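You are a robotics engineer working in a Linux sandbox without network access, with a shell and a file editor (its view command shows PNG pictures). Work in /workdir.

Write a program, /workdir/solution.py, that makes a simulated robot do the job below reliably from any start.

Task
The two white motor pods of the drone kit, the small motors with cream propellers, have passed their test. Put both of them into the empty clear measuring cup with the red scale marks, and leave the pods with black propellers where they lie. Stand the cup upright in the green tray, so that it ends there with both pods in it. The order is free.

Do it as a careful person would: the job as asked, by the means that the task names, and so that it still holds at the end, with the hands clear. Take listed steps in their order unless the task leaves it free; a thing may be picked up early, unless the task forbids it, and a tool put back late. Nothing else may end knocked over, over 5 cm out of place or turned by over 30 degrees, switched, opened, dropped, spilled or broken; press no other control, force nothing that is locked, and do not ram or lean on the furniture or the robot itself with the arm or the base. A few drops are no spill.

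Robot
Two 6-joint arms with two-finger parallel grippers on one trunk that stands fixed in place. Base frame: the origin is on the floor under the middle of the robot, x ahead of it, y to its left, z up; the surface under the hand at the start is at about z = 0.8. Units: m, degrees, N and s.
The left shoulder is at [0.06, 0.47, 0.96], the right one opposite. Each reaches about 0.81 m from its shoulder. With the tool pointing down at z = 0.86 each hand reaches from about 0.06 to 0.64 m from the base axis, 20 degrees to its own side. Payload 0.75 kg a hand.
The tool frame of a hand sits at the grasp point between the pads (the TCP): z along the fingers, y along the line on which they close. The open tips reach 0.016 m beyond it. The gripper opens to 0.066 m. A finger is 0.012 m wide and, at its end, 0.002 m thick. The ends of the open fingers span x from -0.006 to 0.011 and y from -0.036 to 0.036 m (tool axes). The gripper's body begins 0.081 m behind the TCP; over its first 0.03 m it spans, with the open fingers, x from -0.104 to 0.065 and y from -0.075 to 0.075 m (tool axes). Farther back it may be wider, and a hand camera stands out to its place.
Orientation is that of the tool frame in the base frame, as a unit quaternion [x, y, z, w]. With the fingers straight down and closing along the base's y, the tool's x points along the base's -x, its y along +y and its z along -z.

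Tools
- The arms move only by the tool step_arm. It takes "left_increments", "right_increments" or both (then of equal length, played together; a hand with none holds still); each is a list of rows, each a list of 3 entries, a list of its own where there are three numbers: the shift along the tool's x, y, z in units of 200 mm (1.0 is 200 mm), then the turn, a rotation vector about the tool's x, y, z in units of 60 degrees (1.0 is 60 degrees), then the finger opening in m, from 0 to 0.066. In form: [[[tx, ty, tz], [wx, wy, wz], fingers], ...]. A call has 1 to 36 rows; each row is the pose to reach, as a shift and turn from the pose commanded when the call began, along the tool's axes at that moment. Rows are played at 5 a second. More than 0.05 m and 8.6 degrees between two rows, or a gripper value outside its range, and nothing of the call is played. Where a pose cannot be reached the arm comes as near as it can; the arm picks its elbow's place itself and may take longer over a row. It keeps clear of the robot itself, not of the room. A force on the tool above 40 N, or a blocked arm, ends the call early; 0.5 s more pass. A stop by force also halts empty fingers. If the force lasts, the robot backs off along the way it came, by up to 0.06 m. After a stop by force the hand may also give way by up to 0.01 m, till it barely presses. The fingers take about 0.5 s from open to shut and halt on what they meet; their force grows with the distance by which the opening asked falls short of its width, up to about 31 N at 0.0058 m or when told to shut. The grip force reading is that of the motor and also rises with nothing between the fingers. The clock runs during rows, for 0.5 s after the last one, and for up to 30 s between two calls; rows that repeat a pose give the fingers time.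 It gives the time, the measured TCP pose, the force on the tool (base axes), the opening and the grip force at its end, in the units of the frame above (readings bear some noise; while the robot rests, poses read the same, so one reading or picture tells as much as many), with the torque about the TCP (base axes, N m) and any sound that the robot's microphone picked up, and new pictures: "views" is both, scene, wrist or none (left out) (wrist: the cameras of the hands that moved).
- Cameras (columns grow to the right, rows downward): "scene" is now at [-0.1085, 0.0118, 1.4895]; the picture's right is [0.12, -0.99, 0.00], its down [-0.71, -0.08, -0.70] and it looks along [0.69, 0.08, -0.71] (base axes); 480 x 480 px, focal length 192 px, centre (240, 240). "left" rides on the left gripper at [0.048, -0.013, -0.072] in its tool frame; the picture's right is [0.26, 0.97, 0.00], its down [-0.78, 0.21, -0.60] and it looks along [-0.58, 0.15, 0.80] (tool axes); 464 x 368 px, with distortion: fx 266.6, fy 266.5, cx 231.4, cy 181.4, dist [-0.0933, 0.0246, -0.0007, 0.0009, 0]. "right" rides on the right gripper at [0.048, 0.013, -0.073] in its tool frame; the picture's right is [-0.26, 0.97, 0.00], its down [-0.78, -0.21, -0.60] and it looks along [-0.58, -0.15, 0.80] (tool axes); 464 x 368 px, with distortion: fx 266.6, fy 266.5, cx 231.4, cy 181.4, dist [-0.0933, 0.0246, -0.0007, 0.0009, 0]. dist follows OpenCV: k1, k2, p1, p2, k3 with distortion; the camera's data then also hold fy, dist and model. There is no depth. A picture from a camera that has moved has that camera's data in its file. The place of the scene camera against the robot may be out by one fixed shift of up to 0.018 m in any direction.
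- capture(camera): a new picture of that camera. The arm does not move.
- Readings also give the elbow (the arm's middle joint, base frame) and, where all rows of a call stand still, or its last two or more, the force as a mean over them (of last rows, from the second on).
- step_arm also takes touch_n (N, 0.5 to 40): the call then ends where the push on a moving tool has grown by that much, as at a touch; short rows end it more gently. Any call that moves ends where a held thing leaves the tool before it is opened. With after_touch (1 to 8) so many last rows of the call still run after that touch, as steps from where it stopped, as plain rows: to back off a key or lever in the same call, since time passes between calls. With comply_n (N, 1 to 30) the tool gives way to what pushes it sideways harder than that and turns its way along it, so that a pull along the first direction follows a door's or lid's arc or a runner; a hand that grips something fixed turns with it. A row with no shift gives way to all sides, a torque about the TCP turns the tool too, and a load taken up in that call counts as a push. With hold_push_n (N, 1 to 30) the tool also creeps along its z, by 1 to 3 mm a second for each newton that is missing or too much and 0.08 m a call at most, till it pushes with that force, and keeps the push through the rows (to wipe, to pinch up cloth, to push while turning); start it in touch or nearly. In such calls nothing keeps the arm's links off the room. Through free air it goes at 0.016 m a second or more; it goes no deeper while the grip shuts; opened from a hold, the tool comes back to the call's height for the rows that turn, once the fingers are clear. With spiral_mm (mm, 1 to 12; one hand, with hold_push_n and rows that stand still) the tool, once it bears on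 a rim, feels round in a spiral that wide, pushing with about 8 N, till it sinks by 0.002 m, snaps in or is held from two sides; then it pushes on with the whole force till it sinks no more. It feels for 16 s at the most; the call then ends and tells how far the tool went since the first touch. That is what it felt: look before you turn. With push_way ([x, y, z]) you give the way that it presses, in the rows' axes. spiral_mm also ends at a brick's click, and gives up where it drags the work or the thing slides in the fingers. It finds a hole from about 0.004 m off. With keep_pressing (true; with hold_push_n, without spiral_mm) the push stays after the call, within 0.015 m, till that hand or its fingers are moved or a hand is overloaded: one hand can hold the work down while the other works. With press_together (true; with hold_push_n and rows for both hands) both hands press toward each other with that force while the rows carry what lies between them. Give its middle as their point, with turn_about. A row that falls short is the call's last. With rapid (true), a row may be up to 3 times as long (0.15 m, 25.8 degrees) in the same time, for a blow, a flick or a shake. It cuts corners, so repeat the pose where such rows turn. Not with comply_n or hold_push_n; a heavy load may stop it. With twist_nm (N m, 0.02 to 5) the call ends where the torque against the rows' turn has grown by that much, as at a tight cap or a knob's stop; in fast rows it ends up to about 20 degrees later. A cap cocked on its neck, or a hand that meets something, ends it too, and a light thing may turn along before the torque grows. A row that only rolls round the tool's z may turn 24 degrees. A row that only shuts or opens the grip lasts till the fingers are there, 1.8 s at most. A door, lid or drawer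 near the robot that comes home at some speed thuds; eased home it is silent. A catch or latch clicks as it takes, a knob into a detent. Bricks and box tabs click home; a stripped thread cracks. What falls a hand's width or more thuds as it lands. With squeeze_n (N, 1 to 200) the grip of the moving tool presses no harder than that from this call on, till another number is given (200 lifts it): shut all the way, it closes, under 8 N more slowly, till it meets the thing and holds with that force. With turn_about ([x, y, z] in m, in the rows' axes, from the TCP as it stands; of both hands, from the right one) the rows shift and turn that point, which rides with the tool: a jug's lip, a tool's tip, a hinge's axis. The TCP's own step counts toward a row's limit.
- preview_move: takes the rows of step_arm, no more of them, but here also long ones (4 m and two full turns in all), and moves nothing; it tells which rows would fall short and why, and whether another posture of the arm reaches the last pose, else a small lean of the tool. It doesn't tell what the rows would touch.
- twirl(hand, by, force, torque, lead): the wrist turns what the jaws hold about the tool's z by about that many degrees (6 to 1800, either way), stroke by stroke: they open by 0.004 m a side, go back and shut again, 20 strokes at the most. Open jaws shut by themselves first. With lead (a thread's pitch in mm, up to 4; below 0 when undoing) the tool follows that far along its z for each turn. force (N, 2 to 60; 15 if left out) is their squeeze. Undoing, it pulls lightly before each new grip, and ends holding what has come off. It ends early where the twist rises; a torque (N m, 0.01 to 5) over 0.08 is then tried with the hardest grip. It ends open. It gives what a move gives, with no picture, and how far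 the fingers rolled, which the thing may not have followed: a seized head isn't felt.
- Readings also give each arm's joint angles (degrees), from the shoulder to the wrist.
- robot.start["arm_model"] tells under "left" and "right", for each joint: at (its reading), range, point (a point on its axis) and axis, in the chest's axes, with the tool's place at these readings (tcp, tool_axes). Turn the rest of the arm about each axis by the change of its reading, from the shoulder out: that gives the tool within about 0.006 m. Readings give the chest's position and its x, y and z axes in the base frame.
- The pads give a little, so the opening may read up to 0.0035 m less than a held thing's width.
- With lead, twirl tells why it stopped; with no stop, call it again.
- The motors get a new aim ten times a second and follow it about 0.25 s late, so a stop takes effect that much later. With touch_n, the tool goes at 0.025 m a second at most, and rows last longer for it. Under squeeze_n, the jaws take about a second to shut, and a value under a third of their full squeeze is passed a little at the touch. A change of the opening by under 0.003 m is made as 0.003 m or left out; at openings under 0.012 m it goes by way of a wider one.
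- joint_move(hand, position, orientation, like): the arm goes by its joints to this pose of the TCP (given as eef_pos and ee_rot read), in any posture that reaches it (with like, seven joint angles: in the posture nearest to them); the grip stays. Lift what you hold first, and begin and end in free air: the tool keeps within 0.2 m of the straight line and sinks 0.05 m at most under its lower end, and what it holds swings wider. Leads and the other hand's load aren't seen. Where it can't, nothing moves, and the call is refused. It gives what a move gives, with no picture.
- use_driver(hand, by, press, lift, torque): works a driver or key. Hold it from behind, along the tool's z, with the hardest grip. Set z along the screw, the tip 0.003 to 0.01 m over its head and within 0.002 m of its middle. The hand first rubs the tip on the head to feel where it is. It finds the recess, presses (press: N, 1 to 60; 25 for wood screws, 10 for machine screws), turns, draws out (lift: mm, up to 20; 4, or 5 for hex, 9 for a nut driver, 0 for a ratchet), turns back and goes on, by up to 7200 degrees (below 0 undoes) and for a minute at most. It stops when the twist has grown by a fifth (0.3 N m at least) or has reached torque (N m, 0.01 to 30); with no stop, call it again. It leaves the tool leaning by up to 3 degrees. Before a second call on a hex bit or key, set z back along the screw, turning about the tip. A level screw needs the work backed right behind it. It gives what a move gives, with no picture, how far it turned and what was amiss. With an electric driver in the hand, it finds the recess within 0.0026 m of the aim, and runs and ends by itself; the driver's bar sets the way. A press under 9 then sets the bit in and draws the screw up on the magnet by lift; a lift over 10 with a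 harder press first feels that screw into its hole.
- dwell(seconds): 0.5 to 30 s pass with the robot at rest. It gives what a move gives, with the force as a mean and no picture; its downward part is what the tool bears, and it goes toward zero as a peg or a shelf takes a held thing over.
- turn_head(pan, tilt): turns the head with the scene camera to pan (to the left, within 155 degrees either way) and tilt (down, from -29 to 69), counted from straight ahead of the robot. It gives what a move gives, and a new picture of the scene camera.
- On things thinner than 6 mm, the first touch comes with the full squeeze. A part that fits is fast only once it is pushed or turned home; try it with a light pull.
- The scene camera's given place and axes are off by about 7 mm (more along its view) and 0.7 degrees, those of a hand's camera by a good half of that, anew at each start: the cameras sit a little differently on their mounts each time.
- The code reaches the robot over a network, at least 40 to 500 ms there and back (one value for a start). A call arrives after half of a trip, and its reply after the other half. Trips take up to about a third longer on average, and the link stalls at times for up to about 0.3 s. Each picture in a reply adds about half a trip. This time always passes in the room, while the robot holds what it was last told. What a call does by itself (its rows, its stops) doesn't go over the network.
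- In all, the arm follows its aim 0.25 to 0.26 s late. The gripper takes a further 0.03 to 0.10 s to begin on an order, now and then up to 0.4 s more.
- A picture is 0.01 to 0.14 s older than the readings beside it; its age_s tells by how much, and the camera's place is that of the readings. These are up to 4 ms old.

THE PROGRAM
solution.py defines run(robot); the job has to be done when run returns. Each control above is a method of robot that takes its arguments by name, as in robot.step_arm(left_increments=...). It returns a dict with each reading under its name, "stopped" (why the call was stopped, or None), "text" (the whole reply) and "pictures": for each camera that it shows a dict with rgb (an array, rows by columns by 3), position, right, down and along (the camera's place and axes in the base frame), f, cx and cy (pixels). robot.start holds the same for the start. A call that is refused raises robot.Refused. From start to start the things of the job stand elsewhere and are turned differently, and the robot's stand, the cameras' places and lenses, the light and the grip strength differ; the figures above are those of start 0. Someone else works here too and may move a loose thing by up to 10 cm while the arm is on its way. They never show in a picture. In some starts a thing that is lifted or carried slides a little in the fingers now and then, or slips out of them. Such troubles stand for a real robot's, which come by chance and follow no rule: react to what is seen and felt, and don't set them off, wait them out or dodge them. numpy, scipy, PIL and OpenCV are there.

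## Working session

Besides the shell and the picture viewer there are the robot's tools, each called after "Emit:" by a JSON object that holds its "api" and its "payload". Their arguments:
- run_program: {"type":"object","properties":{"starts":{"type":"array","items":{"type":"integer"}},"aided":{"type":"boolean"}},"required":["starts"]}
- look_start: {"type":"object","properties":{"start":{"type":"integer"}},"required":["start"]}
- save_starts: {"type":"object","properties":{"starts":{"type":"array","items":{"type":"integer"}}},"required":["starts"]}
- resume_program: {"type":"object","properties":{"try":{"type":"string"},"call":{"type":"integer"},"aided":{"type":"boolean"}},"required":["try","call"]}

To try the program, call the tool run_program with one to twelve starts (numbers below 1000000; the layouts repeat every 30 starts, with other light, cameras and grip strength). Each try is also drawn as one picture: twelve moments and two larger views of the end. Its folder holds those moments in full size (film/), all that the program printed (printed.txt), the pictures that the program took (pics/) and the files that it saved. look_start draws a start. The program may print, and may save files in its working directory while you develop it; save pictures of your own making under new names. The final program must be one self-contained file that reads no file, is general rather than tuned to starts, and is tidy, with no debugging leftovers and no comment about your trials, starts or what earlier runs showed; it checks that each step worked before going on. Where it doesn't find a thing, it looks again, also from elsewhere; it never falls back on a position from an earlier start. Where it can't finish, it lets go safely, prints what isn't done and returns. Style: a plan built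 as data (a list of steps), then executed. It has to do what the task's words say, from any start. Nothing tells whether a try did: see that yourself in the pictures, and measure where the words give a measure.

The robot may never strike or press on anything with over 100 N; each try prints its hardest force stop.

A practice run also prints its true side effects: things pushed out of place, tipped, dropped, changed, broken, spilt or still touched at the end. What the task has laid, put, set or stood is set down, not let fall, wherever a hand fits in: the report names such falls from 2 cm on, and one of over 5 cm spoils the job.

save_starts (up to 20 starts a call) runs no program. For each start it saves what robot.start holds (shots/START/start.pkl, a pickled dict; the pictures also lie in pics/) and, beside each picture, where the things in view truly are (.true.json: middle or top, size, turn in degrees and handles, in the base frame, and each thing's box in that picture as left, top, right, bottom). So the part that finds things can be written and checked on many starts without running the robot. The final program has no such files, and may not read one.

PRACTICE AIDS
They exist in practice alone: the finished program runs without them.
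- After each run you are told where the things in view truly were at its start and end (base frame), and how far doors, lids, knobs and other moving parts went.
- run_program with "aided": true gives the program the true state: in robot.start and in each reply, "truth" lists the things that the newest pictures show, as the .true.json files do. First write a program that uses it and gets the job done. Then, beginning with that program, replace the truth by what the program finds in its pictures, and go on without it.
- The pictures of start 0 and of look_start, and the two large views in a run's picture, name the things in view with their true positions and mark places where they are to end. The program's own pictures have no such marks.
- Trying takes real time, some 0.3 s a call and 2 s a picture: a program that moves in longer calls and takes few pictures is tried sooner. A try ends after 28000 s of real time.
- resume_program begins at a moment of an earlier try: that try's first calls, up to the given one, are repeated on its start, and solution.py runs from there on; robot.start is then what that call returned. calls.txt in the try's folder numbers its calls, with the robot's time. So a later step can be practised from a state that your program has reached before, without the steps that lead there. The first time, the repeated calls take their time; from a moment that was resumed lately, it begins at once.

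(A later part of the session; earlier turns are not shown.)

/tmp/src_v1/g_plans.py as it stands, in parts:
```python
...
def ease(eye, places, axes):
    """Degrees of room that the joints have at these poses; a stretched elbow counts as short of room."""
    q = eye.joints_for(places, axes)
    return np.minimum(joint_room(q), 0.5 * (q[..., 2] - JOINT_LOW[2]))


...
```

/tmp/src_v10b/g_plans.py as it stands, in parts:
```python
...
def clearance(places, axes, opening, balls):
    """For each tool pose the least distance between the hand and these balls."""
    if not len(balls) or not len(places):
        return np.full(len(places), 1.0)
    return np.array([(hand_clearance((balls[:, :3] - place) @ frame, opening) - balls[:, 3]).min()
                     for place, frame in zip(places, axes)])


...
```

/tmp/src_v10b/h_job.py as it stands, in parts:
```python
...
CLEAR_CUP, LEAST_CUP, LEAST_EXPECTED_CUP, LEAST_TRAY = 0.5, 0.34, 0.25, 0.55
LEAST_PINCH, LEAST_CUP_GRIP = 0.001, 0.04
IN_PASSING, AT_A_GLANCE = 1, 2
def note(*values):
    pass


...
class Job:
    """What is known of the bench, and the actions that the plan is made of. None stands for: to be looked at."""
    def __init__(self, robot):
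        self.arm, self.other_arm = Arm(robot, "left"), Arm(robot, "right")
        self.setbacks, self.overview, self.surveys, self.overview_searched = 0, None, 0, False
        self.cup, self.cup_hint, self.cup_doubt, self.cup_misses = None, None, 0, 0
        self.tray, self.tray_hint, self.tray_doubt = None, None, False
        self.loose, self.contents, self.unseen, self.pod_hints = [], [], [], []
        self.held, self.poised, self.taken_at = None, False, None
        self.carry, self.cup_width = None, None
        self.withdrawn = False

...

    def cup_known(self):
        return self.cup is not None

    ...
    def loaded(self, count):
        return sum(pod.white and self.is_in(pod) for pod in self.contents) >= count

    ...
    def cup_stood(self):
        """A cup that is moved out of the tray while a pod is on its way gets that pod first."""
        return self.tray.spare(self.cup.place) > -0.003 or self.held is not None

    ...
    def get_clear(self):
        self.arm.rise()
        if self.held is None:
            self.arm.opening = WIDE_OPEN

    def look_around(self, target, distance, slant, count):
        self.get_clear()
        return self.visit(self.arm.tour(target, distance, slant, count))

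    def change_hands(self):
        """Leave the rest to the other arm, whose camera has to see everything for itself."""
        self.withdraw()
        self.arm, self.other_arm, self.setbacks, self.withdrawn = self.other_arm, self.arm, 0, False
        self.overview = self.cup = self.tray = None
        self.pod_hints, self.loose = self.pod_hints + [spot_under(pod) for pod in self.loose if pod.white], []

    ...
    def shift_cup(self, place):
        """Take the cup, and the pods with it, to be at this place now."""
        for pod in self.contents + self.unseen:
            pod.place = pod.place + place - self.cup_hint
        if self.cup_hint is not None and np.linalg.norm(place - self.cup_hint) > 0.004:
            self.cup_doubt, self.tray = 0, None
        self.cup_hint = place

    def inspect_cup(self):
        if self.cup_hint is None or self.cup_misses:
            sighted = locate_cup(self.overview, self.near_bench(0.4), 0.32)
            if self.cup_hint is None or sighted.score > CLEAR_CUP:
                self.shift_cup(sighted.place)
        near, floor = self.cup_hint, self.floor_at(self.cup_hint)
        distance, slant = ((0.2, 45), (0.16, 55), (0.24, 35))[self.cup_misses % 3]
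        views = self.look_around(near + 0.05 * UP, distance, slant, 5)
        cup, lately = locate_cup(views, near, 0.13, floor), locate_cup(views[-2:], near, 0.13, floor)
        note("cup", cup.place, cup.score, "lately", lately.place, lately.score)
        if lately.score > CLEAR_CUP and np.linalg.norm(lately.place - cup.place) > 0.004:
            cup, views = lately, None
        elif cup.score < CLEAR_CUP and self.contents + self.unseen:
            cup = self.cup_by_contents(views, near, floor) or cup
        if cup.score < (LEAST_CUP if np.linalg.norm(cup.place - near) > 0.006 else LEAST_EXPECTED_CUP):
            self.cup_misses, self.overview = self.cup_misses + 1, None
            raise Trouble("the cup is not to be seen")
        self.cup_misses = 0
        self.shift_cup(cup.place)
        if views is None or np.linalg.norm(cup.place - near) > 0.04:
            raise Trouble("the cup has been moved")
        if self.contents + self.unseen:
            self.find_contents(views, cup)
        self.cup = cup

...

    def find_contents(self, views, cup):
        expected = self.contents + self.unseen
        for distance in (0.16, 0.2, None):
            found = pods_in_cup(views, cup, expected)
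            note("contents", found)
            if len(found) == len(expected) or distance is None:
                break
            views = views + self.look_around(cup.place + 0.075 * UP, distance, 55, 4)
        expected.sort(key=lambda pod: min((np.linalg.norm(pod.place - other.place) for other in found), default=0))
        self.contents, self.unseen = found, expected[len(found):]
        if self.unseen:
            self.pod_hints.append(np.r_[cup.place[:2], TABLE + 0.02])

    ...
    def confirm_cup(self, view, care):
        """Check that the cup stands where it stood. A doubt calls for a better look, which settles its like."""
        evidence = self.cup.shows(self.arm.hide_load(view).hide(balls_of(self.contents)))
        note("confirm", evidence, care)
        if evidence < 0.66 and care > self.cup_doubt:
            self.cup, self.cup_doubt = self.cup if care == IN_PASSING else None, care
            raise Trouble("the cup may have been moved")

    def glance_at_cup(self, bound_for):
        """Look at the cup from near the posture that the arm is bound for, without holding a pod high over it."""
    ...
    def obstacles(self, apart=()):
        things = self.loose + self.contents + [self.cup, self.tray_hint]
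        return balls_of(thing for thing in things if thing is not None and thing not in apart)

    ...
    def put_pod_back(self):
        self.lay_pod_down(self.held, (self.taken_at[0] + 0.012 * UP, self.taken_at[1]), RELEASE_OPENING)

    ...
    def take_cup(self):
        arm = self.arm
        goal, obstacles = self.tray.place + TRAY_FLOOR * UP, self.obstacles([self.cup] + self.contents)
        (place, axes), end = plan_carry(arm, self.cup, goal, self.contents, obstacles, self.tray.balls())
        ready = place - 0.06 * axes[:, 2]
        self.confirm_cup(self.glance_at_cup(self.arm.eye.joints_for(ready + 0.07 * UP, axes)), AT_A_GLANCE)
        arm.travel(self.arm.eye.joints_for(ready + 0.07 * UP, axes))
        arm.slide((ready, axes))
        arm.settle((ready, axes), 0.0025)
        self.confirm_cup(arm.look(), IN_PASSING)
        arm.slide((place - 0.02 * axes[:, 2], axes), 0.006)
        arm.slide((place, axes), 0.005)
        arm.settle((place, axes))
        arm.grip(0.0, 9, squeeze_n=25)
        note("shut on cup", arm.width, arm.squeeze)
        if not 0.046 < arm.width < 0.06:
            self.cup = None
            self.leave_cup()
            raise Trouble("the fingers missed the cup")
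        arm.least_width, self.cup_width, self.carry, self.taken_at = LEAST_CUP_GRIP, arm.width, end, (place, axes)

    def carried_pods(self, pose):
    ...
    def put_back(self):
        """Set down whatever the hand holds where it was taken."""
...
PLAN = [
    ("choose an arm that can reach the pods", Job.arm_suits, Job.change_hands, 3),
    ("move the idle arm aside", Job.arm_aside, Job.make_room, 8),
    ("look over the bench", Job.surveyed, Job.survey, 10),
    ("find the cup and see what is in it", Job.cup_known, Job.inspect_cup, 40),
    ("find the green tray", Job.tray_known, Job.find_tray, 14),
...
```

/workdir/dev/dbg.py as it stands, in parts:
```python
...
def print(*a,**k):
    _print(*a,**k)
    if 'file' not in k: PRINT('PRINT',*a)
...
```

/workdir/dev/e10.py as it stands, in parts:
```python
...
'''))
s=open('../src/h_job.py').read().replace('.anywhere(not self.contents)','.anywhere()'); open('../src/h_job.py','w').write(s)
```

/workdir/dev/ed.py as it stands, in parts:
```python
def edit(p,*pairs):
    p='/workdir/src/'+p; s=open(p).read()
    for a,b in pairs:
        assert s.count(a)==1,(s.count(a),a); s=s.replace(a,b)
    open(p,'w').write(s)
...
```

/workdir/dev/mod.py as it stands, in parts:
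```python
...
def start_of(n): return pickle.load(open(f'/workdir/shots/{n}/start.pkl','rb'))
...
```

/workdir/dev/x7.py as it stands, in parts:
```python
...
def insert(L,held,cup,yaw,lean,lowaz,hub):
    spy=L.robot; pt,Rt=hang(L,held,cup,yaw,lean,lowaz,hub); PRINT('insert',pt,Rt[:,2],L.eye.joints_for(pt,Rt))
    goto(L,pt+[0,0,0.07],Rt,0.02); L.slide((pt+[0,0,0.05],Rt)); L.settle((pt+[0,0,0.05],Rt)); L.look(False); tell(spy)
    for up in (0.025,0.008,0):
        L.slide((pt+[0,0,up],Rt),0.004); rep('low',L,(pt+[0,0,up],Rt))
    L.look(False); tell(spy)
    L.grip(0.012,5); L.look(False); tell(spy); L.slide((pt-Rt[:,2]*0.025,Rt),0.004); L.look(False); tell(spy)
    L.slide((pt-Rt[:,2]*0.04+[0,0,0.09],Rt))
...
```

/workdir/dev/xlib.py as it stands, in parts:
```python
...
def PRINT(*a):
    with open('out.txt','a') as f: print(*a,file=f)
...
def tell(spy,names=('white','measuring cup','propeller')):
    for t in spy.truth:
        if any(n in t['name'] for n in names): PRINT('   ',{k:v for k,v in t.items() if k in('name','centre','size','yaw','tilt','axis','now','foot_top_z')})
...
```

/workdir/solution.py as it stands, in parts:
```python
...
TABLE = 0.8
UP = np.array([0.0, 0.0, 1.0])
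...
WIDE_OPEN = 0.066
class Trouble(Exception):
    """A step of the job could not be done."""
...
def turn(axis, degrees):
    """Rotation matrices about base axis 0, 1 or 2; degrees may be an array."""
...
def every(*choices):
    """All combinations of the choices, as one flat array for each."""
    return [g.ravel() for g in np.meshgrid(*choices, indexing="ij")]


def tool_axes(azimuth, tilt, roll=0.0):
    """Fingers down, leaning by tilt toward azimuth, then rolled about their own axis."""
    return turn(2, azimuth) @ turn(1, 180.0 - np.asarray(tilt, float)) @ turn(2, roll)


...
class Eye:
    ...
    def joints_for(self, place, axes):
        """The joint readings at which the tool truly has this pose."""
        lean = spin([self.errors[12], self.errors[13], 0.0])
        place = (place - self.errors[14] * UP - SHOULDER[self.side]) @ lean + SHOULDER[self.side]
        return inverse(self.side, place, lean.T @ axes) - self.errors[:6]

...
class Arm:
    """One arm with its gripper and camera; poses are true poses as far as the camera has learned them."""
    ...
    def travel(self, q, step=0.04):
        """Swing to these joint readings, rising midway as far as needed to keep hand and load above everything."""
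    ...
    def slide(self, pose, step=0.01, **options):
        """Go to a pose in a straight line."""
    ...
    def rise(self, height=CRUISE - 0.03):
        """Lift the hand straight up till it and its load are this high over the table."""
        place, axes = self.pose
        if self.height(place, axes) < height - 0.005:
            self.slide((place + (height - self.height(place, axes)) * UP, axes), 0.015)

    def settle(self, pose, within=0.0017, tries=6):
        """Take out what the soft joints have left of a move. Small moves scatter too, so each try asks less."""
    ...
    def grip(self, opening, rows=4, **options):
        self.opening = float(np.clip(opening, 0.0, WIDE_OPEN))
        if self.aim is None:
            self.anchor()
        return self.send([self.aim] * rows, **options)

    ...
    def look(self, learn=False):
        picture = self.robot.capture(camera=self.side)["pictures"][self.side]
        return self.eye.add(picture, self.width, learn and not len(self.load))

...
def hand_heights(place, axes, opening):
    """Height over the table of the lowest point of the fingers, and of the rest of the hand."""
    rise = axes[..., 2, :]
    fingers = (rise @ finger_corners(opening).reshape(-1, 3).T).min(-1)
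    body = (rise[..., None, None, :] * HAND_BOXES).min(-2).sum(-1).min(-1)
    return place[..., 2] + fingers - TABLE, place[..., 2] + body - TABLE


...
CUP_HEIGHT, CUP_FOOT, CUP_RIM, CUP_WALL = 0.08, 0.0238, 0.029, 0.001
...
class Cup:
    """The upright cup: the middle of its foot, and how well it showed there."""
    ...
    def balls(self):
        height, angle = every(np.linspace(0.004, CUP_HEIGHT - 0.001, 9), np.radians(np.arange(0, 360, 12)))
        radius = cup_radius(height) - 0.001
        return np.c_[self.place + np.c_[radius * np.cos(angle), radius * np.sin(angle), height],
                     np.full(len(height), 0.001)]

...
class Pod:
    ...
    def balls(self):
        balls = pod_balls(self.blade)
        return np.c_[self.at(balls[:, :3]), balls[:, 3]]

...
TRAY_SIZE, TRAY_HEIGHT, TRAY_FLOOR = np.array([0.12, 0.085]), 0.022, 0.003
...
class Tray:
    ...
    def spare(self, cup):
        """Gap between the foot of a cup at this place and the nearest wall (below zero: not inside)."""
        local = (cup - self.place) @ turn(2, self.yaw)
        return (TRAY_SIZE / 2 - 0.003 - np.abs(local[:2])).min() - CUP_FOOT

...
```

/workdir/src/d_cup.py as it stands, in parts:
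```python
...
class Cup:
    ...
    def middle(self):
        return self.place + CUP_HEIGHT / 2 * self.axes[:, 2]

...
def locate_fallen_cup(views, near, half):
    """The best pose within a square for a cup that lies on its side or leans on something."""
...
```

```bash
cd /workdir/dev; cat > ly5.py <<'E'
from ed import *
open('/workdir/src/g_plans.py','a').write('''

def plan_righting(arm, cup, goal, obstacles):
    """Tool poses that take a fallen cup from above and stand it on the goal."""
    height, tilt, roll, skew = every([0.034, 0.04, 0.046, 0.052], np.arange(25, 76, 5), [0, 180], [-12, 0, 12])
    places, axes = cup.place + height[:, None] * cup.axes[:, 2], cup.axes @ tool_axes(skew, tilt, roll)
    room = np.min([arm.ease(places + way, axes) for way in (0.0, 0.09 * UP, -0.06 * axes[..., 2])], 0)
    fingers, body = hand_heights(places, axes, WIDE_OPEN)
    best, best_score = None, -np.inf
    for n in np.flatnonzero((room > 3) & (fingers > 0.002) & (body > 0.012)):
        way_in = places[n] - np.arange(0, 0.07, 0.015)[:, None] * axes[n, :, 2]
        gap = clearance(way_in, [axes[n]] * 5, WIDE_OPEN, np.r_[cup.balls(), obstacles]).min()
        end, ends = goal + height[n] * UP, tool_axes(np.arange(0, 360, 10), tilt[n], roll[n])
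        end_room = np.min([arm.ease(end + way, ends) for way in (0 * ends[..., 2], 0.07 * UP, -0.06 * ends[..., 2])], 0)
        end_gap = clearance([end] * len(ends), ends, WIDE_OPEN, obstacles)
        swing = np.abs(arm.eye.joints_for(end, ends) - arm.eye.joints_for(places[n], axes[n])).max(1)
        score = (2000 * np.minimum(np.minimum(gap, end_gap), 0.004) + 0.3 * min(room[n], 15)
                 + 0.3 * np.minimum(end_room, 15) - 0.01 * swing - 0.15 * abs(skew[n]) - 100 * abs(height[n] - 0.046))
        score[(end_room < 3) | (end_gap < 0.001) | (hand_heights(end, ends, WIDE_OPEN)[1] < 0.012)] = -np.inf
        if gap > -0.001 and score.max() > best_score:
            best, best_score = ((places[n], axes[n]), (end, ends[score.argmax()])), score.max()
    return best
''')
edit('h_job.py',
('LEAST_PINCH, LEAST_CUP_GRIP =','LIKELY_FALLEN, LEAST_FALLEN = 0.35, 0.5\nLEAST_PINCH, LEAST_CUP_GRIP ='),
('''self.cup_doubt, self.cup_misses = None, None, 0, 0
''','''self.cup_doubt, self.cup_misses = None, None, 0, 0
        self.fallen = None
'''),
('''    def cup_known(self):''','''    def cup_upright(self):
        return self.fallen is None

    def cup_known(self):'''),
('''        self.overview = self.cup = self.tray = None
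''','''        self.overview = self.cup = self.fallen = self.tray = None
'''),
('''        if cup.score < (LEAST_CUP if''','''        if cup.score < CLEAR_CUP and self.find_fallen_cup(views, near):
            raise Trouble("the cup has fallen over")
        if cup.score < (LEAST_CUP if'''),
('''    def find_contents(self''','''    def find_fallen_cup(self, views, near):
        """Whether the cup lies on its side near this place. What it held is then to be looked for."""
        cup = locate_fallen_cup(views + self.overview * (self.cup_misses > 0), near, 0.16)
        note("fallen?", cup.middle, cup.axes[:, 2], cup.score)
        if cup.score < LIKELY_FALLEN:
            return False
        cup = locate_fallen_cup(self.look_around(cup.middle, 0.2, 40, 5), cup.middle, 0.03)
        note("fallen", cup.middle, cup.axes[:, 2], cup.score)
        if cup.score < LEAST_FALLEN:
            return False
        if self.contents:
            self.pod_hints = [np.r_[(cup.place + CUP_HEIGHT * cup.axes[:, 2])[:2], TABLE + 0.02]]
        self.fallen, self.contents, self.unseen = cup, [], self.unseen + self.contents
        self.shift_cup(np.r_[cup.middle[:2], TABLE])
        return True

    def find_contents(self'''),
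('''        ready = place - 0.06 * axes[:, 2]
        self.confirm_cup(self.glance_at_cup(self.arm.eye.joints_for(ready + 0.07 * UP, axes)), AT_A_GLANCE)
        arm.travel(self.arm.eye.joints_for(ready + 0.07 * UP, axes))
        arm.slide((ready, axes))
        arm.settle((ready, axes), 0.0025)
        self.confirm_cup(arm.look(), IN_PASSING)
        arm.slide((place - 0.02''','''        self.confirm_cup(self.glance_at_cup(self.posture_over((place, axes))), AT_A_GLANCE)
        self.come_up_to((place, axes))
        self.confirm_cup(arm.look(), IN_PASSING)
        self.grip_cup((place, axes))
        self.carry, self.taken_at = end, (place, axes)

    def right_cup(self):
        """Take the fallen cup, turn it upright in the air and stand it where it lay, or in the tray if it lay by that."""
        if self.held is not None:
            self.put_pod_back()
        arm, cup, goal, self.fallen = self.arm, self.fallen, self.cup_hint, None
        if self.tray_hint is not None and self.tray_hint.spare(goal) > -0.06:
            goal = self.tray_hint.place + TRAY_FLOOR * UP
        poses = plan_righting(arm, cup, goal, self.obstacles())
        if poses is None:
            self.setbacks += 1
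            raise Trouble("no way to take hold of the fallen cup")
        self.get_clear()
        self.come_up_to(poses[0])
        self.grip_cup(poses[0])
        self.shift_cup(goal)
        self.cup, self.carry, self.taken_at = Cup(goal, cup.score), poses[1], poses[1]
        arm.load = np.c_[(cup.balls()[:, :3] - poses[0][0]) @ poses[0][1], cup.balls()[:, 3]]
        arm.rise(0.06)
        arm.travel(arm.eye.joints_for(poses[1][0] + 0.07 * UP, poses[1][1]), 0.02)
        self.put_back()

    def posture_over(self, grasp):
        """The joint readings from which the hand comes down to a grasp of the cup."""
        return self.arm.eye.joints_for(grasp[0] - 0.06 * grasp[1][:, 2] + 0.07 * UP, grasp[1])

    def come_up_to(self, grasp):
        ready = grasp[0] - 0.06 * grasp[1][:, 2], grasp[1]
        self.arm.travel(self.posture_over(grasp))
        self.arm.slide(ready)
        self.arm.settle(ready, 0.0025)

    def grip_cup(self, grasp):
        arm, (place, axes) = self.arm, grasp
        arm.slide((place - 0.02'''),
('''        arm.least_width, self.cup_width, self.carry, self.taken_at = LEAST_CUP_GRIP, arm.width, end, (place, axes)
''','''        arm.least_width, self.cup_width = LEAST_CUP_GRIP, arm.width
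'''),
('''    ("find the cup and see''','''    ("stand the cup up if it has fallen over", Job.cup_upright, Job.right_cup, 6),
    ("find the cup and see'''),
)
E
python ly5.py; cat > knock.py <<'E'
# ---- practice only: knock the cup over once
KN=dict(done=False)
def _knock(job):
    KN['done']=True; arm=job.arm; seed=int(round(abs(STATE['spy'].start['left_eef_pos'][0])*1e4))
    rng=np.random.default_rng(seed+SALT); c=job.cup.place
    for _ in range(200):
        h=rng.uniform(0,360); d=turn(2,h)[:,0]
        if not 0.24<(c+0.12*d)[0]<0.52: continue
        a,b=c-0.055*d+0.062*UP,c+0.022*d+0.062*UP
        A=tool_axes(np.arange(0,360,10),12.0,0.0); room=np.min([arm.ease(p+0*A[...,2],A) for p in (a,b,a+0.1*UP)],0)
        if room.max()>8: break
    A=A[room.argmax()]; job.get_clear(); arm.opening=0.0
    arm.travel(arm.eye.joints_for(a+0.09*UP,A)); arm.slide((a,A)); arm.slide((b,A),0.012); arm.rise(); arm.grip(WIDE_OPEN)
    STATE['spy'].capture(camera='scene'); PRINT('FAULT knock toward',round(h)); tell(STATE['spy'],('measuring cup','pass tray'))
def _when(job):
    k=WHEN[int(round(abs(STATE['spy'].start['left_eef_pos'][1])*1e4))%len(WHEN)]
    if KN['done'] or job.cup is None or job.tray is None or job.carry is not None or job.held is not None: return False
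    return k=='bench' or (k=='tray' and job.cup_stood()) or (k=='pod' and job.loaded(1))
PLAN.insert(6,('knock',lambda job: not _when(job),_knock,2))
_rc=Job.right_cup
def _spy_rc(self):
    try: _rc(self)
    finally:
        STATE['spy'].capture(camera='scene'); PRINT('after righting, goal',self.cup_hint); tell(STATE['spy'],('measuring cup',))
        if STOP_AFTER and self.cup is None and any(t['name']=='measuring cup' and t.get('tilt',0)<5 for t in STATE['spy'].truth): PLAN[:]=PLAN[-1:]
PLAN[:]=[(a,b,_spy_rc if c is _rc else c,d) for a,b,c,d in PLAN]
E
echo "SALT=0; WHEN=['bench']; STOP_AFTER=True" > /tmp/k.py; ./mk.sh dbg.py /tmp/k.py knock.py; python -c "import ast;ast.parse(open('/workdir/solution.py').read())"
cat > ly6.py <<'E'
from mod import *
# share of fallen poses that each arm can right
st=start_of(0); rng=np.random.default_rng(0)
class R: start=st
arms=[Arm(R,s) for s in ('left','right')]; ok=[]
t=time.process_time()
for i in range(120):
    m=np.array([rng.uniform(.2,.52),rng.uniform(-.25,.33),.8265]); h=rng.uniform(0,360); A=turn(2,h)@turn(1,86.3)
    c=Cup(m-0.04*A[:,2],1,A); r=[plan_righting(a,c,np.r_[m[:2],TABLE],np.zeros((0,4))) is not None for a in arms]; ok.append(r)
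    if not any(r): print('none',m.round(2),round(h))
ok=np.array(ok); print(ok.mean(0),ok.any(1).mean(),(time.process_time()-t)/240)
E
python ly6.py
```

```text
none [0.21 0.22 0.83] 329
none [0.23 0.23 0.83] 283
none [ 0.45 -0.12  0.83] 19
none [0.26 0.3  0.83] 131
none [0.21 0.17 0.83] 221
none [0.44 0.05 0.83] 334
none [ 0.48 -0.12  0.83] 45
none [ 0.2  -0.04  0.83] 28
none [ 0.52 -0.07  0.83] 66
none [ 0.48 -0.11  0.83] 51
none [0.22 0.04 0.83] 268
none [0.48 0.02 0.83] 329
none [0.23 0.09 0.83] 71
none [0.46 0.03 0.83] 356
none [ 0.47 -0.    0.83] 353
none [0.49 0.03 0.83] 311
none [0.5  0.15 0.83] 297
none [0.49 0.09 0.83] 14
none [ 0.21 -0.16  0.83] 318
[0.6    0.4083] 0.8416666666666667 0.26092568949583334
```

```bash
cd /workdir/dev; python - <<'E'
from ed import *
edit('g_plans.py',('every([0.034, 0.04, 0.046, 0.052], np.arange(25, 76, 5), [0, 180], [-12, 0, 12])','every([0.04, 0.046, 0.052, 0.06], np.arange(25, 81, 5), [0, 180],\n                                     np.arange(-30, 31, 15))'))
E
python ly6.py | tail -12; ./mk.sh dbg.py /tmp/k.py knock.py
```

```text
none [0.44 0.05 0.83] 334
none [ 0.48 -0.12  0.83] 45
none [ 0.52 -0.07  0.83] 66
none [ 0.48 -0.11  0.83] 51
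none [0.22 0.04 0.83] 268
none [0.48 0.02 0.83] 329
none [0.46 0.03 0.83] 356
none [ 0.47 -0.    0.83] 353
none [0.49 0.03 0.83] 311
none [0.5  0.15 0.83] 297
none [ 0.21 -0.16  0.83] 318
[0.6417 0.4167] 0.875 0.19784143767916668
```

Emit:
{"api": "run_program", "payload": {"starts": [500,501,502,503,504,505], "aided": true}}

```text
start 500: the program ran to its end; ended at 237 s after 89 calls; force stops 0; side effects: none; picture: runs/056_start500/film.png
truly, at the start (base frame, m): white clockwise motor pod middle [0.654, 0.119, 0.82], turned 2.0 degrees; measuring cup middle [0.277, 0.161, 0.84], turned 165.0 degrees; white clockwise motor pod middle [0.578, 0.052, 0.816], turned -63.0 degrees; green pass tray top [0.335, -0.083, 0.803], turned -16.0 degrees; pass tray middle [0.335, -0.083, 0.811], turned -16.0 degrees; arm card middle [0.497, 0.184, 0.804], turned 177.0 degrees; guide cover middle [0.56, 0.19, 0.803], turned to -0.0 degrees (shut 0.0, open 178.0); build guide middle [0.56, 0.19, 0.802], turned -86.0 degrees; zip bag middle [0.508, 0.068, 0.803], its own corners [[0.462, 0.1, 0.804], [0.458, 0.042, 0.805], [0.552, 0.036, 0.802], [0.556, 0.094, 0.805]], 100% lying open; parts list middle [0.565, 0.189, 0.8], its own corners [[0.487, 0.237, 0.8], [0.494, 0.13, 0.8], [0.644, 0.14, 0.8], [0.636, 0.248, 0.8]], 100% lying open; charging lead middle [0.507, 0.07, 0.801]; USB plug middle [0.518, 0.074, 0.803], turned -124.0 degrees; hub power key middle [0.523, 0.373, 0.806], slid to -0.0 (shut 0.0, open 0.002); arm card middle [0.591, 0.181, 0.806], turned 180.0 degrees; arm card middle [0.532, -0.075, 0.801], turned -88.0 degrees; arm card middle [0.597, 0.192, 0.804], turned -180.0 degrees
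truly, at the end (base frame, m): white clockwise motor pod middle [0.654, 0.119, 0.82], turned 2.0 degrees; measuring cup middle [0.338, 0.158, 0.84], turned 176.0 degrees; white clockwise motor pod middle [0.578, 0.052, 0.816], turned -63.0 degrees; green pass tray top [0.335, -0.083, 0.803], turned -16.0 degrees; charger mode slider middle [0.602, -0.416, 0.838], slid to 0.0 (shut 0.0, open 0.032); charger start key middle [0.603, -0.486, 0.833], slid to -0.0 (shut 0.0, open 0.002); flight hub middle [0.55, 0.4, 0.809], turned -90.0 degrees; guide cover middle [0.56, 0.19, 0.803], turned to -0.0 degrees (shut 0.0, open 178.0); arm card middle [0.597, 0.192, 0.804], turned -180.0 degrees; arm card middle [0.591, 0.181, 0.806], turned 180.0 degrees; flight cell middle [0.51, -0.452, 0.804], turned 6.0 degrees; arm card middle [0.497, 0.184, 0.804], turned 177.0 degrees; flight cell middle [0.518, -0.396, 0.804], turned -7.0 degrees; cell charger middle [0.64, -0.45, 0.817], turned -90.0 degrees; flight cell middle [0.518, -0.508, 0.804], turned 19.0 degrees; mixing pot middle [0.7, 0.25, 0.82], turned -90.0 degrees
truly, parts that move: guide cover turns from 0 (shut) to 178 (open) degrees: -0 at the start, -0 to -0 on the way, -0 at the end; hub power key slides from 0 (shut) to 2 (open) mm: -0 at the start, -0 to -0 on the way, -0 at the end; charger mode slider slides from 0 (shut) to 32 (open) mm: 0 at the start, 0 to 0 on the way, 0 at the end; throttle dial turns from 0 (shut) to 120 (open) degrees: 0 at the start, 0 to 0 on the way, 0 at the end; thrust stand switch turns from 0 (shut) to 24 (open) degrees: 0 at the start, 0 to 0 on the way, 0 at the end; bottom third parts cabinet drawer slides from 0 (shut) to 125 (open) mm: 0 at the start, 0 to 0 on the way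, 0 at the end; bottom second parts cabinet drawer slides from 0 (shut) to 125 (open) mm: 0 at the start, 0 to 0 on the way, 0 at the end; propeller turns from 0 (shut) to 360 (open) degrees: 0 at the start, 0 to 0 on the way, 0 at the end
Trying to take hold of the cup: the cup may have been moved.
Trying to find the cup and see what is in it: the cup has fallen over.
Both white pods are in the cup, and the cup stands in the tray.

start 501: the program ran to its end; ended at 826 s after 283 calls; force stops 0; side effects: nut cup tipped; picture: runs/056_start501/film.png
truly, at the start (base frame, m): white clockwise motor pod middle [0.654, 0.119, 0.82], turned 2.0 degrees; measuring cup middle [0.317, 0.23, 0.84], turned 162.0 degrees; white clockwise motor pod middle [0.578, 0.052, 0.816], turned -63.0 degrees; green pass tray top [0.373, -0.04, 0.803], turned 9.0 degrees; pass tray middle [0.373, -0.04, 0.811], turned 9.0 degrees; micro plug middle [0.478, 0.056, 0.802], turned -93.0 degrees; zip bag middle [0.508, 0.068, 0.803], its own corners [[0.462, 0.1, 0.804], [0.458, 0.042, 0.805], [0.552, 0.036, 0.802], [0.556, 0.094, 0.805]], 100% lying open; charging lead middle [0.507, 0.07, 0.801]; arm card middle [0.532, -0.075, 0.801], turned -88.0 degrees; USB plug middle [0.518, 0.074, 0.803], turned -124.0 degrees; arm card middle [0.497, 0.184, 0.804], turned 177.0 degrees; propeller middle [0.586, 0.073, 0.821], turned to 0.0 degrees (shut 0.0, open 360.0); drone canopy middle [0.618, 0.011, 0.809], turned -90.0 degrees; black anticlockwise motor pod middle [0.589, 0.116, 0.821], turned 87.0 degrees; guide cover middle [0.56, 0.19, 0.803], turned to -0.0 degrees (shut 0.0, open 178.0); build guide middle [0.56, 0.19, 0.802], turned -86.0 degrees
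truly, at the end (base frame, m): measuring cup middle [0.276, 0.284, 0.827], turned -147.0 degrees; white clockwise motor pod middle [0.578, 0.052, 0.816], turned -63.0 degrees; green pass tray top [0.373, -0.04, 0.803], turned 9.0 degrees; throttle dial middle [0.6, -0.27, 0.852], turned to 0.0 degrees (shut 0.0, open 120.0); flight hub middle [0.55, 0.4, 0.809], turned -90.0 degrees; thrust stand middle [0.63, -0.23, 0.846], turned -90.0 degrees; charger mode slider middle [0.602, -0.416, 0.838], slid to 0.0 (shut 0.0, open 0.032); thrust stand switch middle [0.666, -0.182, 0.841], turned to 0.0 degrees (shut 0.0, open 24.0); bench remote middle [0.679, 0.56, 0.814], turned -90.0 degrees; flight cell middle [0.51, -0.452, 0.804], turned 6.0 degrees; cell charger middle [0.64, -0.45, 0.817], turned -90.0 degrees; track tester middle [0.77, 0.37, 0.827], turned -90.0 degrees; mixing pot middle [0.7, 0.25, 0.82], turned -90.0 degrees; arm card middle [0.532, -0.075, 0.801], turned -88.0 degrees; flight cell middle [0.518, -0.508, 0.804], turned 19.0 degrees; sponge middle [0.77, -0.355, 0.816]
truly, parts that move: propeller turns from 0 (shut) to 360 (open) degrees: 0 at the start, 0 to 0 on the way, 0 at the end; guide cover turns from 0 (shut) to 178 (open) degrees: -0 at the start, -0 to -0 on the way, -0 at the end; charger start key slides from 0 (shut) to 2 (open) mm: -0 at the start, -0 to -0 on the way, -0 at the end; throttle dial turns from 0 (shut) to 120 (open) degrees: 0 at the start, 0 to 0 on the way, 0 at the end; thrust stand switch turns from 0 (shut) to 24 (open) degrees: 0 at the start, 0 to 0 on the way, 0 at the end; bottom third parts cabinet drawer slides from 0 (shut) to 125 (open) mm: 0 at the start, 0 to 0 on the way, 0 at the end; bottom second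 parts cabinet drawer slides from 0 (shut) to 125 (open) mm: 0 at the start, 0 to 0 on the way, 0 at the end; hub power key slides from 0 (shut) to 2 (open) mm: -0 at the start, -0 to -0 on the way, -0 at the end
Trying to take hold of the cup: the cup may have been moved.
Trying to find the cup and see what is in it: the cup has fallen over.
Trying to stand the cup up if it has fallen over: no way to take hold of the fallen cup.
Trying to find the cup and see what is in it: the cup has fallen over.
Trying to stand the cup up if it has fallen over: no way to take hold of the fallen cup.
Trying to find the cup and see what is in it: the cup has fallen over.
Trying to stand the cup up if it has fallen over: no way to take hold of the fallen cup.
Trying to find the cup and see what is in it: the cup has fallen over.
Trying to stand the cup up if it has fallen over: no way to take hold of the fallen cup.
Trying to find the cup and see what is in it: the cup has fallen over.
Trying to stand the cup up if it has fallen over: no way to take hold of the fallen cup.
Trying to find the cup and see what is in it: the cup has fallen over.
Trying to stand the cup up if it has fallen over: no way to take hold of the fallen cup.
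Trying to find the cup and see what is in it: the cup has fallen over.
Not done: could not stand the cup up if it has fallen over, nor do the steps after that.

start 502: the program ran to its end; ended at 410 s after 133 calls; force stops 0; side effects: none; picture: runs/056_start502/film.png
truly, at the start (base frame, m): white clockwise motor pod middle [0.654, 0.169, 0.82], turned 2.0 degrees; measuring cup middle [0.363, 0.116, 0.84], turned 62.0 degrees; white clockwise motor pod middle [0.578, 0.102, 0.816], turned -63.0 degrees; green pass tray top [0.267, -0.033, 0.803], turned 87.0 degrees; pass tray middle [0.267, -0.033, 0.811], turned 87.0 degrees; arm card middle [0.497, 0.234, 0.804], turned 177.0 degrees; arm card middle [0.532, -0.025, 0.801], turned -88.0 degrees; zip bag middle [0.508, 0.118, 0.803], its own corners [[0.462, 0.15, 0.804], [0.458, 0.092, 0.805], [0.552, 0.086, 0.802], [0.556, 0.144, 0.805]], 100% lying open; charging lead middle [0.507, 0.12, 0.801]; guide cover middle [0.56, 0.24, 0.803], turned to -0.0 degrees (shut 0.0, open 178.0); build guide middle [0.56, 0.24, 0.802], turned -86.0 degrees; parts list middle [0.565, 0.239, 0.8], its own corners [[0.487, 0.287, 0.8], [0.494, 0.18, 0.8], [0.644, 0.19, 0.8], [0.636, 0.298, 0.8]], 100% lying open; hub power key middle [0.523, 0.423, 0.806], slid to -0.0 (shut 0.0, open 0.002); arm card middle [0.591, 0.231, 0.806], turned 180.0 degrees; black anticlockwise motor pod middle [0.589, 0.166, 0.821], turned 87.0 degrees; arm card middle [0.597, 0.242, 0.804], turned -180.0 degrees
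truly, at the end (base frame, m): measuring cup middle [0.303, 0.085, 0.84], turned 56.0 degrees; white clockwise motor pod middle [0.578, 0.102, 0.816], turned -63.0 degrees; green pass tray top [0.267, -0.033, 0.803], turned 87.0 degrees; guide cover middle [0.56, 0.24, 0.803], turned to -0.0 degrees (shut 0.0, open 178.0); arm card middle [0.591, 0.231, 0.806], turned 180.0 degrees; arm card middle [0.497, 0.234, 0.804], turned 177.0 degrees; charger start key middle [0.603, -0.436, 0.833], slid to -0.0 (shut 0.0, open 0.002); charger mode slider middle [0.602, -0.366, 0.838], slid to 0.0 (shut 0.0, open 0.032); mixing pot middle [0.7, 0.3, 0.82], turned -90.0 degrees; flight cell middle [0.518, -0.458, 0.804], turned 19.0 degrees; flight cell middle [0.51, -0.402, 0.804], turned 6.0 degrees; cell charger middle [0.64, -0.4, 0.817], turned -90.0 degrees; flight hub middle [0.55, 0.45, 0.809], turned -90.0 degrees; flight cell middle [0.518, -0.346, 0.804], turned -7.0 degrees; flight cell middle [0.51, -0.514, 0.804], turned 32.0 degrees; zip bag middle [0.508, 0.118, 0.803], its own corners [[0.462, 0.15, 0.804], [0.458, 0.092, 0.805], [0.552, 0.086, 0.802], [0.556, 0.144, 0.805]], 100% lying open
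truly, parts that move: guide cover turns from 0 (shut) to 178 (open) degrees: -0 at the start, -0 to -0 on the way, -0 at the end; hub power key slides from 0 (shut) to 2 (open) mm: -0 at the start, -0 to -0 on the way, -0 at the end; throttle dial turns from 0 (shut) to 120 (open) degrees: 0 at the start, 0 to 0 on the way, 0 at the end; propeller turns from 0 (shut) to 360 (open) degrees: 1.3 at the start, 0 to 1.3 on the way, 1.3 at the end; charger mode slider slides from 0 (shut) to 32 (open) mm: 0 at the start, 0 to 0 on the way, 0 at the end; propeller turns from 0 (shut) to 360 (open) degrees: 0 at the start, 0 to 0 on the way, 0 at the end; propeller turns from 0 (shut) to 360 (open) degrees: 1.3 at the start, 1.3 to 1.3 on the way, 1.3 at the end; charger start key slides from 0 (shut) to 2 (open) mm: -0 at the start, -0 to -0 on the way, -0 at the end
Trying to take hold of the cup: the cup may have been moved.
Trying to find the cup and see what is in it: the cup is not to be seen.
Trying to find the cup and see what is in it: the cup has fallen over.
Both white pods are in the cup, and the cup stands in the tray.

start 503: the program ran to its end; ended at 558 s after 192 calls; force stops 0; side effects: none; picture: runs/056_start503/film.png
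truly, at the start (base frame, m): white clockwise motor pod middle [0.654, 0.169, 0.82], turned 2.0 degrees; measuring cup middle [0.272, 0.065, 0.84], turned -21.0 degrees; white clockwise motor pod middle [0.578, 0.102, 0.816], turned -63.0 degrees; green pass tray top [0.279, -0.135, 0.803], turned -146.0 degrees; pass tray middle [0.279, -0.135, 0.811], turned -146.0 degrees; torn arm card middle [0.516, 0.728, 0.801], turned -96.0 degrees; arm card middle [0.532, -0.025, 0.801], turned -88.0 degrees; throttle dial middle [0.6, -0.22, 0.852], turned to 0.0 degrees (shut 0.0, open 120.0); zip bag middle [0.508, 0.118, 0.803], its own corners [[0.462, 0.15, 0.804], [0.458, 0.092, 0.805], [0.552, 0.086, 0.802], [0.556, 0.144, 0.805]], 100% lying open; charging lead middle [0.507, 0.12, 0.801]; remote throttle middle [0.642, 0.652, 0.836], slid to 0.0 (shut 0.0, open 0.036); remote power key middle [0.643, 0.598, 0.831], slid to -0.0 (shut 0.0, open 0.002); flight cell middle [0.518, -0.346, 0.804], turned -7.0 degrees; thrust stand middle [0.63, -0.18, 0.846], turned -90.0 degrees; pair key middle [0.643, 0.568, 0.831], slid to -0.0 (shut 0.0, open 0.002)
truly, at the end (base frame, m): white clockwise motor pod middle [0.654, 0.169, 0.82], turned 2.0 degrees; measuring cup middle [0.307, 0.015, 0.84], turned 28.0 degrees; white clockwise motor pod middle [0.578, 0.102, 0.816], turned -63.0 degrees; green pass tray top [0.279, -0.135, 0.803], turned -146.0 degrees; throttle dial middle [0.6, -0.22, 0.852], turned to 0.0 degrees (shut 0.0, open 120.0); charger mode slider middle [0.602, -0.366, 0.838], slid to 0.0 (shut 0.0, open 0.032); flight hub middle [0.55, 0.45, 0.809], turned -90.0 degrees; flight cell middle [0.518, -0.346, 0.804], turned -7.0 degrees; charger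 start key middle [0.603, -0.436, 0.833], slid to -0.0 (shut 0.0, open 0.002); flight cell middle [0.51, -0.402, 0.804], turned 6.0 degrees; thrust stand middle [0.63, -0.18, 0.846], turned -90.0 degrees; cell charger middle [0.64, -0.4, 0.817], turned -90.0 degrees; mixing pot middle [0.7, 0.3, 0.82], turned -90.0 degrees; thrust stand switch middle [0.666, -0.132, 0.841], turned to 0.0 degrees (shut 0.0, open 24.0); flight cell middle [0.518, -0.458, 0.804], turned 19.0 degrees; track tester middle [0.77, 0.42, 0.827], turned -90.0 degrees
truly, parts that move: throttle dial turns from 0 (shut) to 120 (open) degrees: 0 at the start, 0 to 0 on the way, 0 at the end; remote throttle slides from 0 (shut) to 36 (open) mm: 0 at the start, 0 to 0 on the way, 0 at the end; remote power key slides from 0 (shut) to 2 (open) mm: -0 at the start, -0 to -0 on the way, -0 at the end; pair key slides from 0 (shut) to 2 (open) mm: -0 at the start, -0 to -0 on the way, -0 at the end; charger mode slider slides from 0 (shut) to 32 (open) mm: 0 at the start, 0 to 0 on the way, 0 at the end; guide cover turns from 0 (shut) to 178 (open) degrees: -0 at the start, -0 to -0 on the way, -0 at the end; propeller turns from 0 (shut) to 360 (open) degrees: 0 at the start, 0 to 1.3 on the way, 1.3 at the end; propeller turns from 0 (shut) to 360 (open) degrees: 1.3 at the start, 1.3 to 1.3 on the way, 1.3 at the end
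Trying to take hold of the cup: the cup may have been moved.
Trying to find the cup and see what is in it: the cup has fallen over.
Trying to stand the cup up if it has fallen over: no way to take hold of the fallen cup.
Trying to find the cup and see what is in it: the cup is not to be seen.
Trying to find the cup and see what is in it: the cup has fallen over.
Trying to stand the cup up if it has fallen over: no way to take hold of the fallen cup.
Trying to find the cup and see what is in it: the cup has fallen over.
Both white pods are in the cup, and the cup stands in the tray.

start 504: the program ran to its end; ended at 498 s after 209 calls; force stops 0; side effects: none; picture: runs/056_start504/film.png
truly, at the start (base frame, m): white clockwise motor pod middle [0.654, 0.119, 0.82], turned 2.0 degrees; measuring cup middle [0.26, 0.048, 0.84], turned 147.0 degrees; white clockwise motor pod middle [0.578, 0.052, 0.816], turned -63.0 degrees; green pass tray top [0.267, -0.111, 0.803], turned 45.0 degrees; pass tray middle [0.267, -0.111, 0.811], turned 45.0 degrees; arm card middle [0.497, 0.184, 0.804], turned 177.0 degrees; zip bag middle [0.508, 0.068, 0.803], its own corners [[0.462, 0.1, 0.804], [0.458, 0.042, 0.805], [0.552, 0.036, 0.802], [0.556, 0.094, 0.805]], 100% lying open; charging lead middle [0.507, 0.07, 0.801]; arm card middle [0.532, -0.074, 0.801], turned -88.0 degrees; USB plug middle [0.518, 0.074, 0.803], turned -124.0 degrees; guide cover middle [0.56, 0.191, 0.803], turned to -0.0 degrees (shut 0.0, open 178.0); build guide middle [0.56, 0.191, 0.802], turned -86.0 degrees; black anticlockwise motor pod middle [0.589, 0.116, 0.821], turned 87.0 degrees; arm card middle [0.591, 0.181, 0.806], turned 180.0 degrees; hub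 power key middle [0.523, 0.373, 0.806], slid to -0.0 (shut 0.0, open 0.002); propeller middle [0.586, 0.073, 0.821], turned to 0.0 degrees (shut 0.0, open 360.0)
truly, at the end (base frame, m): white clockwise motor pod middle [0.256, -0.103, 0.874], turned -106.0 degrees; measuring cup middle [0.267, -0.112, 0.844], turned 145.0 degrees; white clockwise motor pod middle [0.272, -0.114, 0.866], turned -130.0 degrees; flight hub middle [0.55, 0.4, 0.809], turned -90.0 degrees; guide cover middle [0.56, 0.191, 0.803], turned to -0.0 degrees (shut 0.0, open 178.0); arm card middle [0.597, 0.192, 0.804], turned -180.0 degrees; arm card middle [0.591, 0.181, 0.806], turned 180.0 degrees; arm card middle [0.497, 0.184, 0.804], turned 177.0 degrees; mixing pot middle [0.7, 0.25, 0.82], turned -90.0 degrees; charger mode slider middle [0.602, -0.416, 0.838], slid to 0.0 (shut 0.0, open 0.032); black anticlockwise motor pod middle [0.589, 0.116, 0.821], turned 87.0 degrees; charger start key middle [0.603, -0.486, 0.833], slid to -0.0 (shut 0.0, open 0.002); flight cell middle [0.51, -0.452, 0.804], turned 6.0 degrees; flight cell middle [0.518, -0.396, 0.804], turned -7.0 degrees; flight cell middle [0.518, -0.508, 0.804], turned 19.0 degrees; throttle dial middle [0.6, -0.27, 0.852], turned to 0.0 degrees (shut 0.0, open 120.0)
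truly, parts that move: guide cover turns from 0 (shut) to 178 (open) degrees: -0 at the start, -0 to -0 on the way, -0 at the end; hub power key slides from 0 (shut) to 2 (open) mm: -0 at the start, -0 to -0 on the way, -0 at the end; propeller turns from 0 (shut) to 360 (open) degrees: 0 at the start, 0 to 22.7 on the way, 0 at the end; charger mode slider slides from 0 (shut) to 32 (open) mm: 0 at the start, 0 to 0 on the way, 0 at the end; throttle dial turns from 0 (shut) to 120 (open) degrees: 0 at the start, 0 to 0 on the way, 0 at the end; thrust stand switch turns from 0 (shut) to 24 (open) degrees: 0 at the start, 0 to 0 on the way, 0 at the end; test key slides from 0 (shut) to 2 (open) mm: -0 at the start, -0 to -0 on the way, -0 at the end; propeller turns from 0 (shut) to 360 (open) degrees: 1.3 at the start, 1.3 to 1.3 on the way, 1.3 at the end
Trying to take hold of the cup: the cup may have been moved.
Trying to find the cup and see what is in it: the cup has been moved.
Both white pods are in the cup, and the cup stands in the tray.

start 505: the program ran to its end; ended at 253 s after 94 calls; force stops 0; side effects: none; picture: runs/056_start505/film.png
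truly, at the start (base frame, m): white clockwise motor pod middle [0.654, 0.119, 0.82], turned 2.0 degrees; measuring cup middle [0.301, 0.2, 0.84], turned -101.0 degrees; white clockwise motor pod middle [0.578, 0.052, 0.816], turned -63.0 degrees; green pass tray top [0.31, -0.197, 0.803], turned 133.0 degrees; arm card middle [0.497, 0.184, 0.804], turned 177.0 degrees; pass tray middle [0.31, -0.197, 0.811], turned 133.0 degrees; micro plug middle [0.478, 0.056, 0.802], turned -93.0 degrees; guide cover middle [0.56, 0.191, 0.803], turned to -0.0 degrees (shut 0.0, open 178.0); build guide middle [0.56, 0.191, 0.802], turned -86.0 degrees; zip bag middle [0.508, 0.068, 0.803], its own corners [[0.462, 0.1, 0.804], [0.458, 0.042, 0.805], [0.552, 0.036, 0.802], [0.556, 0.094, 0.805]], 100% lying open; charging lead middle [0.507, 0.07, 0.801]; parts list middle [0.565, 0.189, 0.8], its own corners [[0.487, 0.238, 0.8], [0.494, 0.13, 0.8], [0.644, 0.141, 0.8], [0.636, 0.248, 0.8]], 100% lying open; hub power key middle [0.523, 0.373, 0.806], slid to -0.0 (shut 0.0, open 0.002); arm card middle [0.591, 0.181, 0.806], turned 180.0 degrees; arm card middle [0.597, 0.192, 0.804], turned -180.0 degrees; black anticlockwise motor pod middle [0.589, 0.116, 0.821], turned 87.0 degrees
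truly, at the end (base frame, m): white clockwise motor pod middle [0.654, 0.119, 0.82], turned 2.0 degrees; measuring cup middle [0.366, 0.231, 0.84], turned -50.0 degrees; white clockwise motor pod middle [0.578, 0.052, 0.816], turned -63.0 degrees; green pass tray top [0.31, -0.197, 0.803], turned 133.0 degrees; hub power key middle [0.523, 0.373, 0.806], slid to -0.0 (shut 0.0, open 0.002); guide cover middle [0.56, 0.191, 0.803], turned to -0.0 degrees (shut 0.0, open 178.0); flight hub middle [0.55, 0.4, 0.809], turned -90.0 degrees; build guide middle [0.56, 0.191, 0.802], turned -86.0 degrees; arm card middle [0.597, 0.192, 0.804], turned -180.0 degrees; arm card middle [0.591, 0.181, 0.806], turned 180.0 degrees; arm card middle [0.497, 0.184, 0.804], turned 177.0 degrees; charger mode slider middle [0.602, -0.416, 0.838], slid to 0.0 (shut 0.0, open 0.032); mixing pot middle [0.7, 0.25, 0.82], turned -90.0 degrees; charger start key middle [0.603, -0.486, 0.833], slid to -0.0 (shut 0.0, open 0.002); black anticlockwise motor pod middle [0.589, 0.116, 0.821], turned 87.0 degrees; flight cell middle [0.51, -0.452, 0.804], turned 6.0 degrees
truly, parts that move: guide cover turns from 0 (shut) to 178 (open) degrees: -0 at the start, -0 to -0 on the way, -0 at the end; hub power key slides from 0 (shut) to 2 (open) mm: -0 at the start, -0 to -0 on the way, -0 at the end; throttle dial turns from 0 (shut) to 120 (open) degrees: 0 at the start, 0 to 0 on the way, 0 at the end; propeller turns from 0 (shut) to 360 (open) degrees: 1.3 at the start, 1.3 to 1.3 on the way, 1.3 at the end; propeller turns from 0 (shut) to 360 (open) degrees: 0 at the start, 0 to 0 on the way, 0 at the end; propeller turns from 0 (shut) to 360 (open) degrees: 1.3 at the start, 0 to 1.3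 on the way, 1.3 at the end; test key slides from 0 (shut) to 2 (open) mm: -0 at the start, -0 to -0 on the way, -0 at the end; charger mode slider slides from 0 (shut) to 32 (open) mm: 0 at the start, 0 to 0 on the way, 0 at the end
Trying to take hold of the cup: the cup may have been moved.
Trying to find the cup and see what is in it: the cup has fallen over.
Both white pods are in the cup, and the cup stands in the tray.
```

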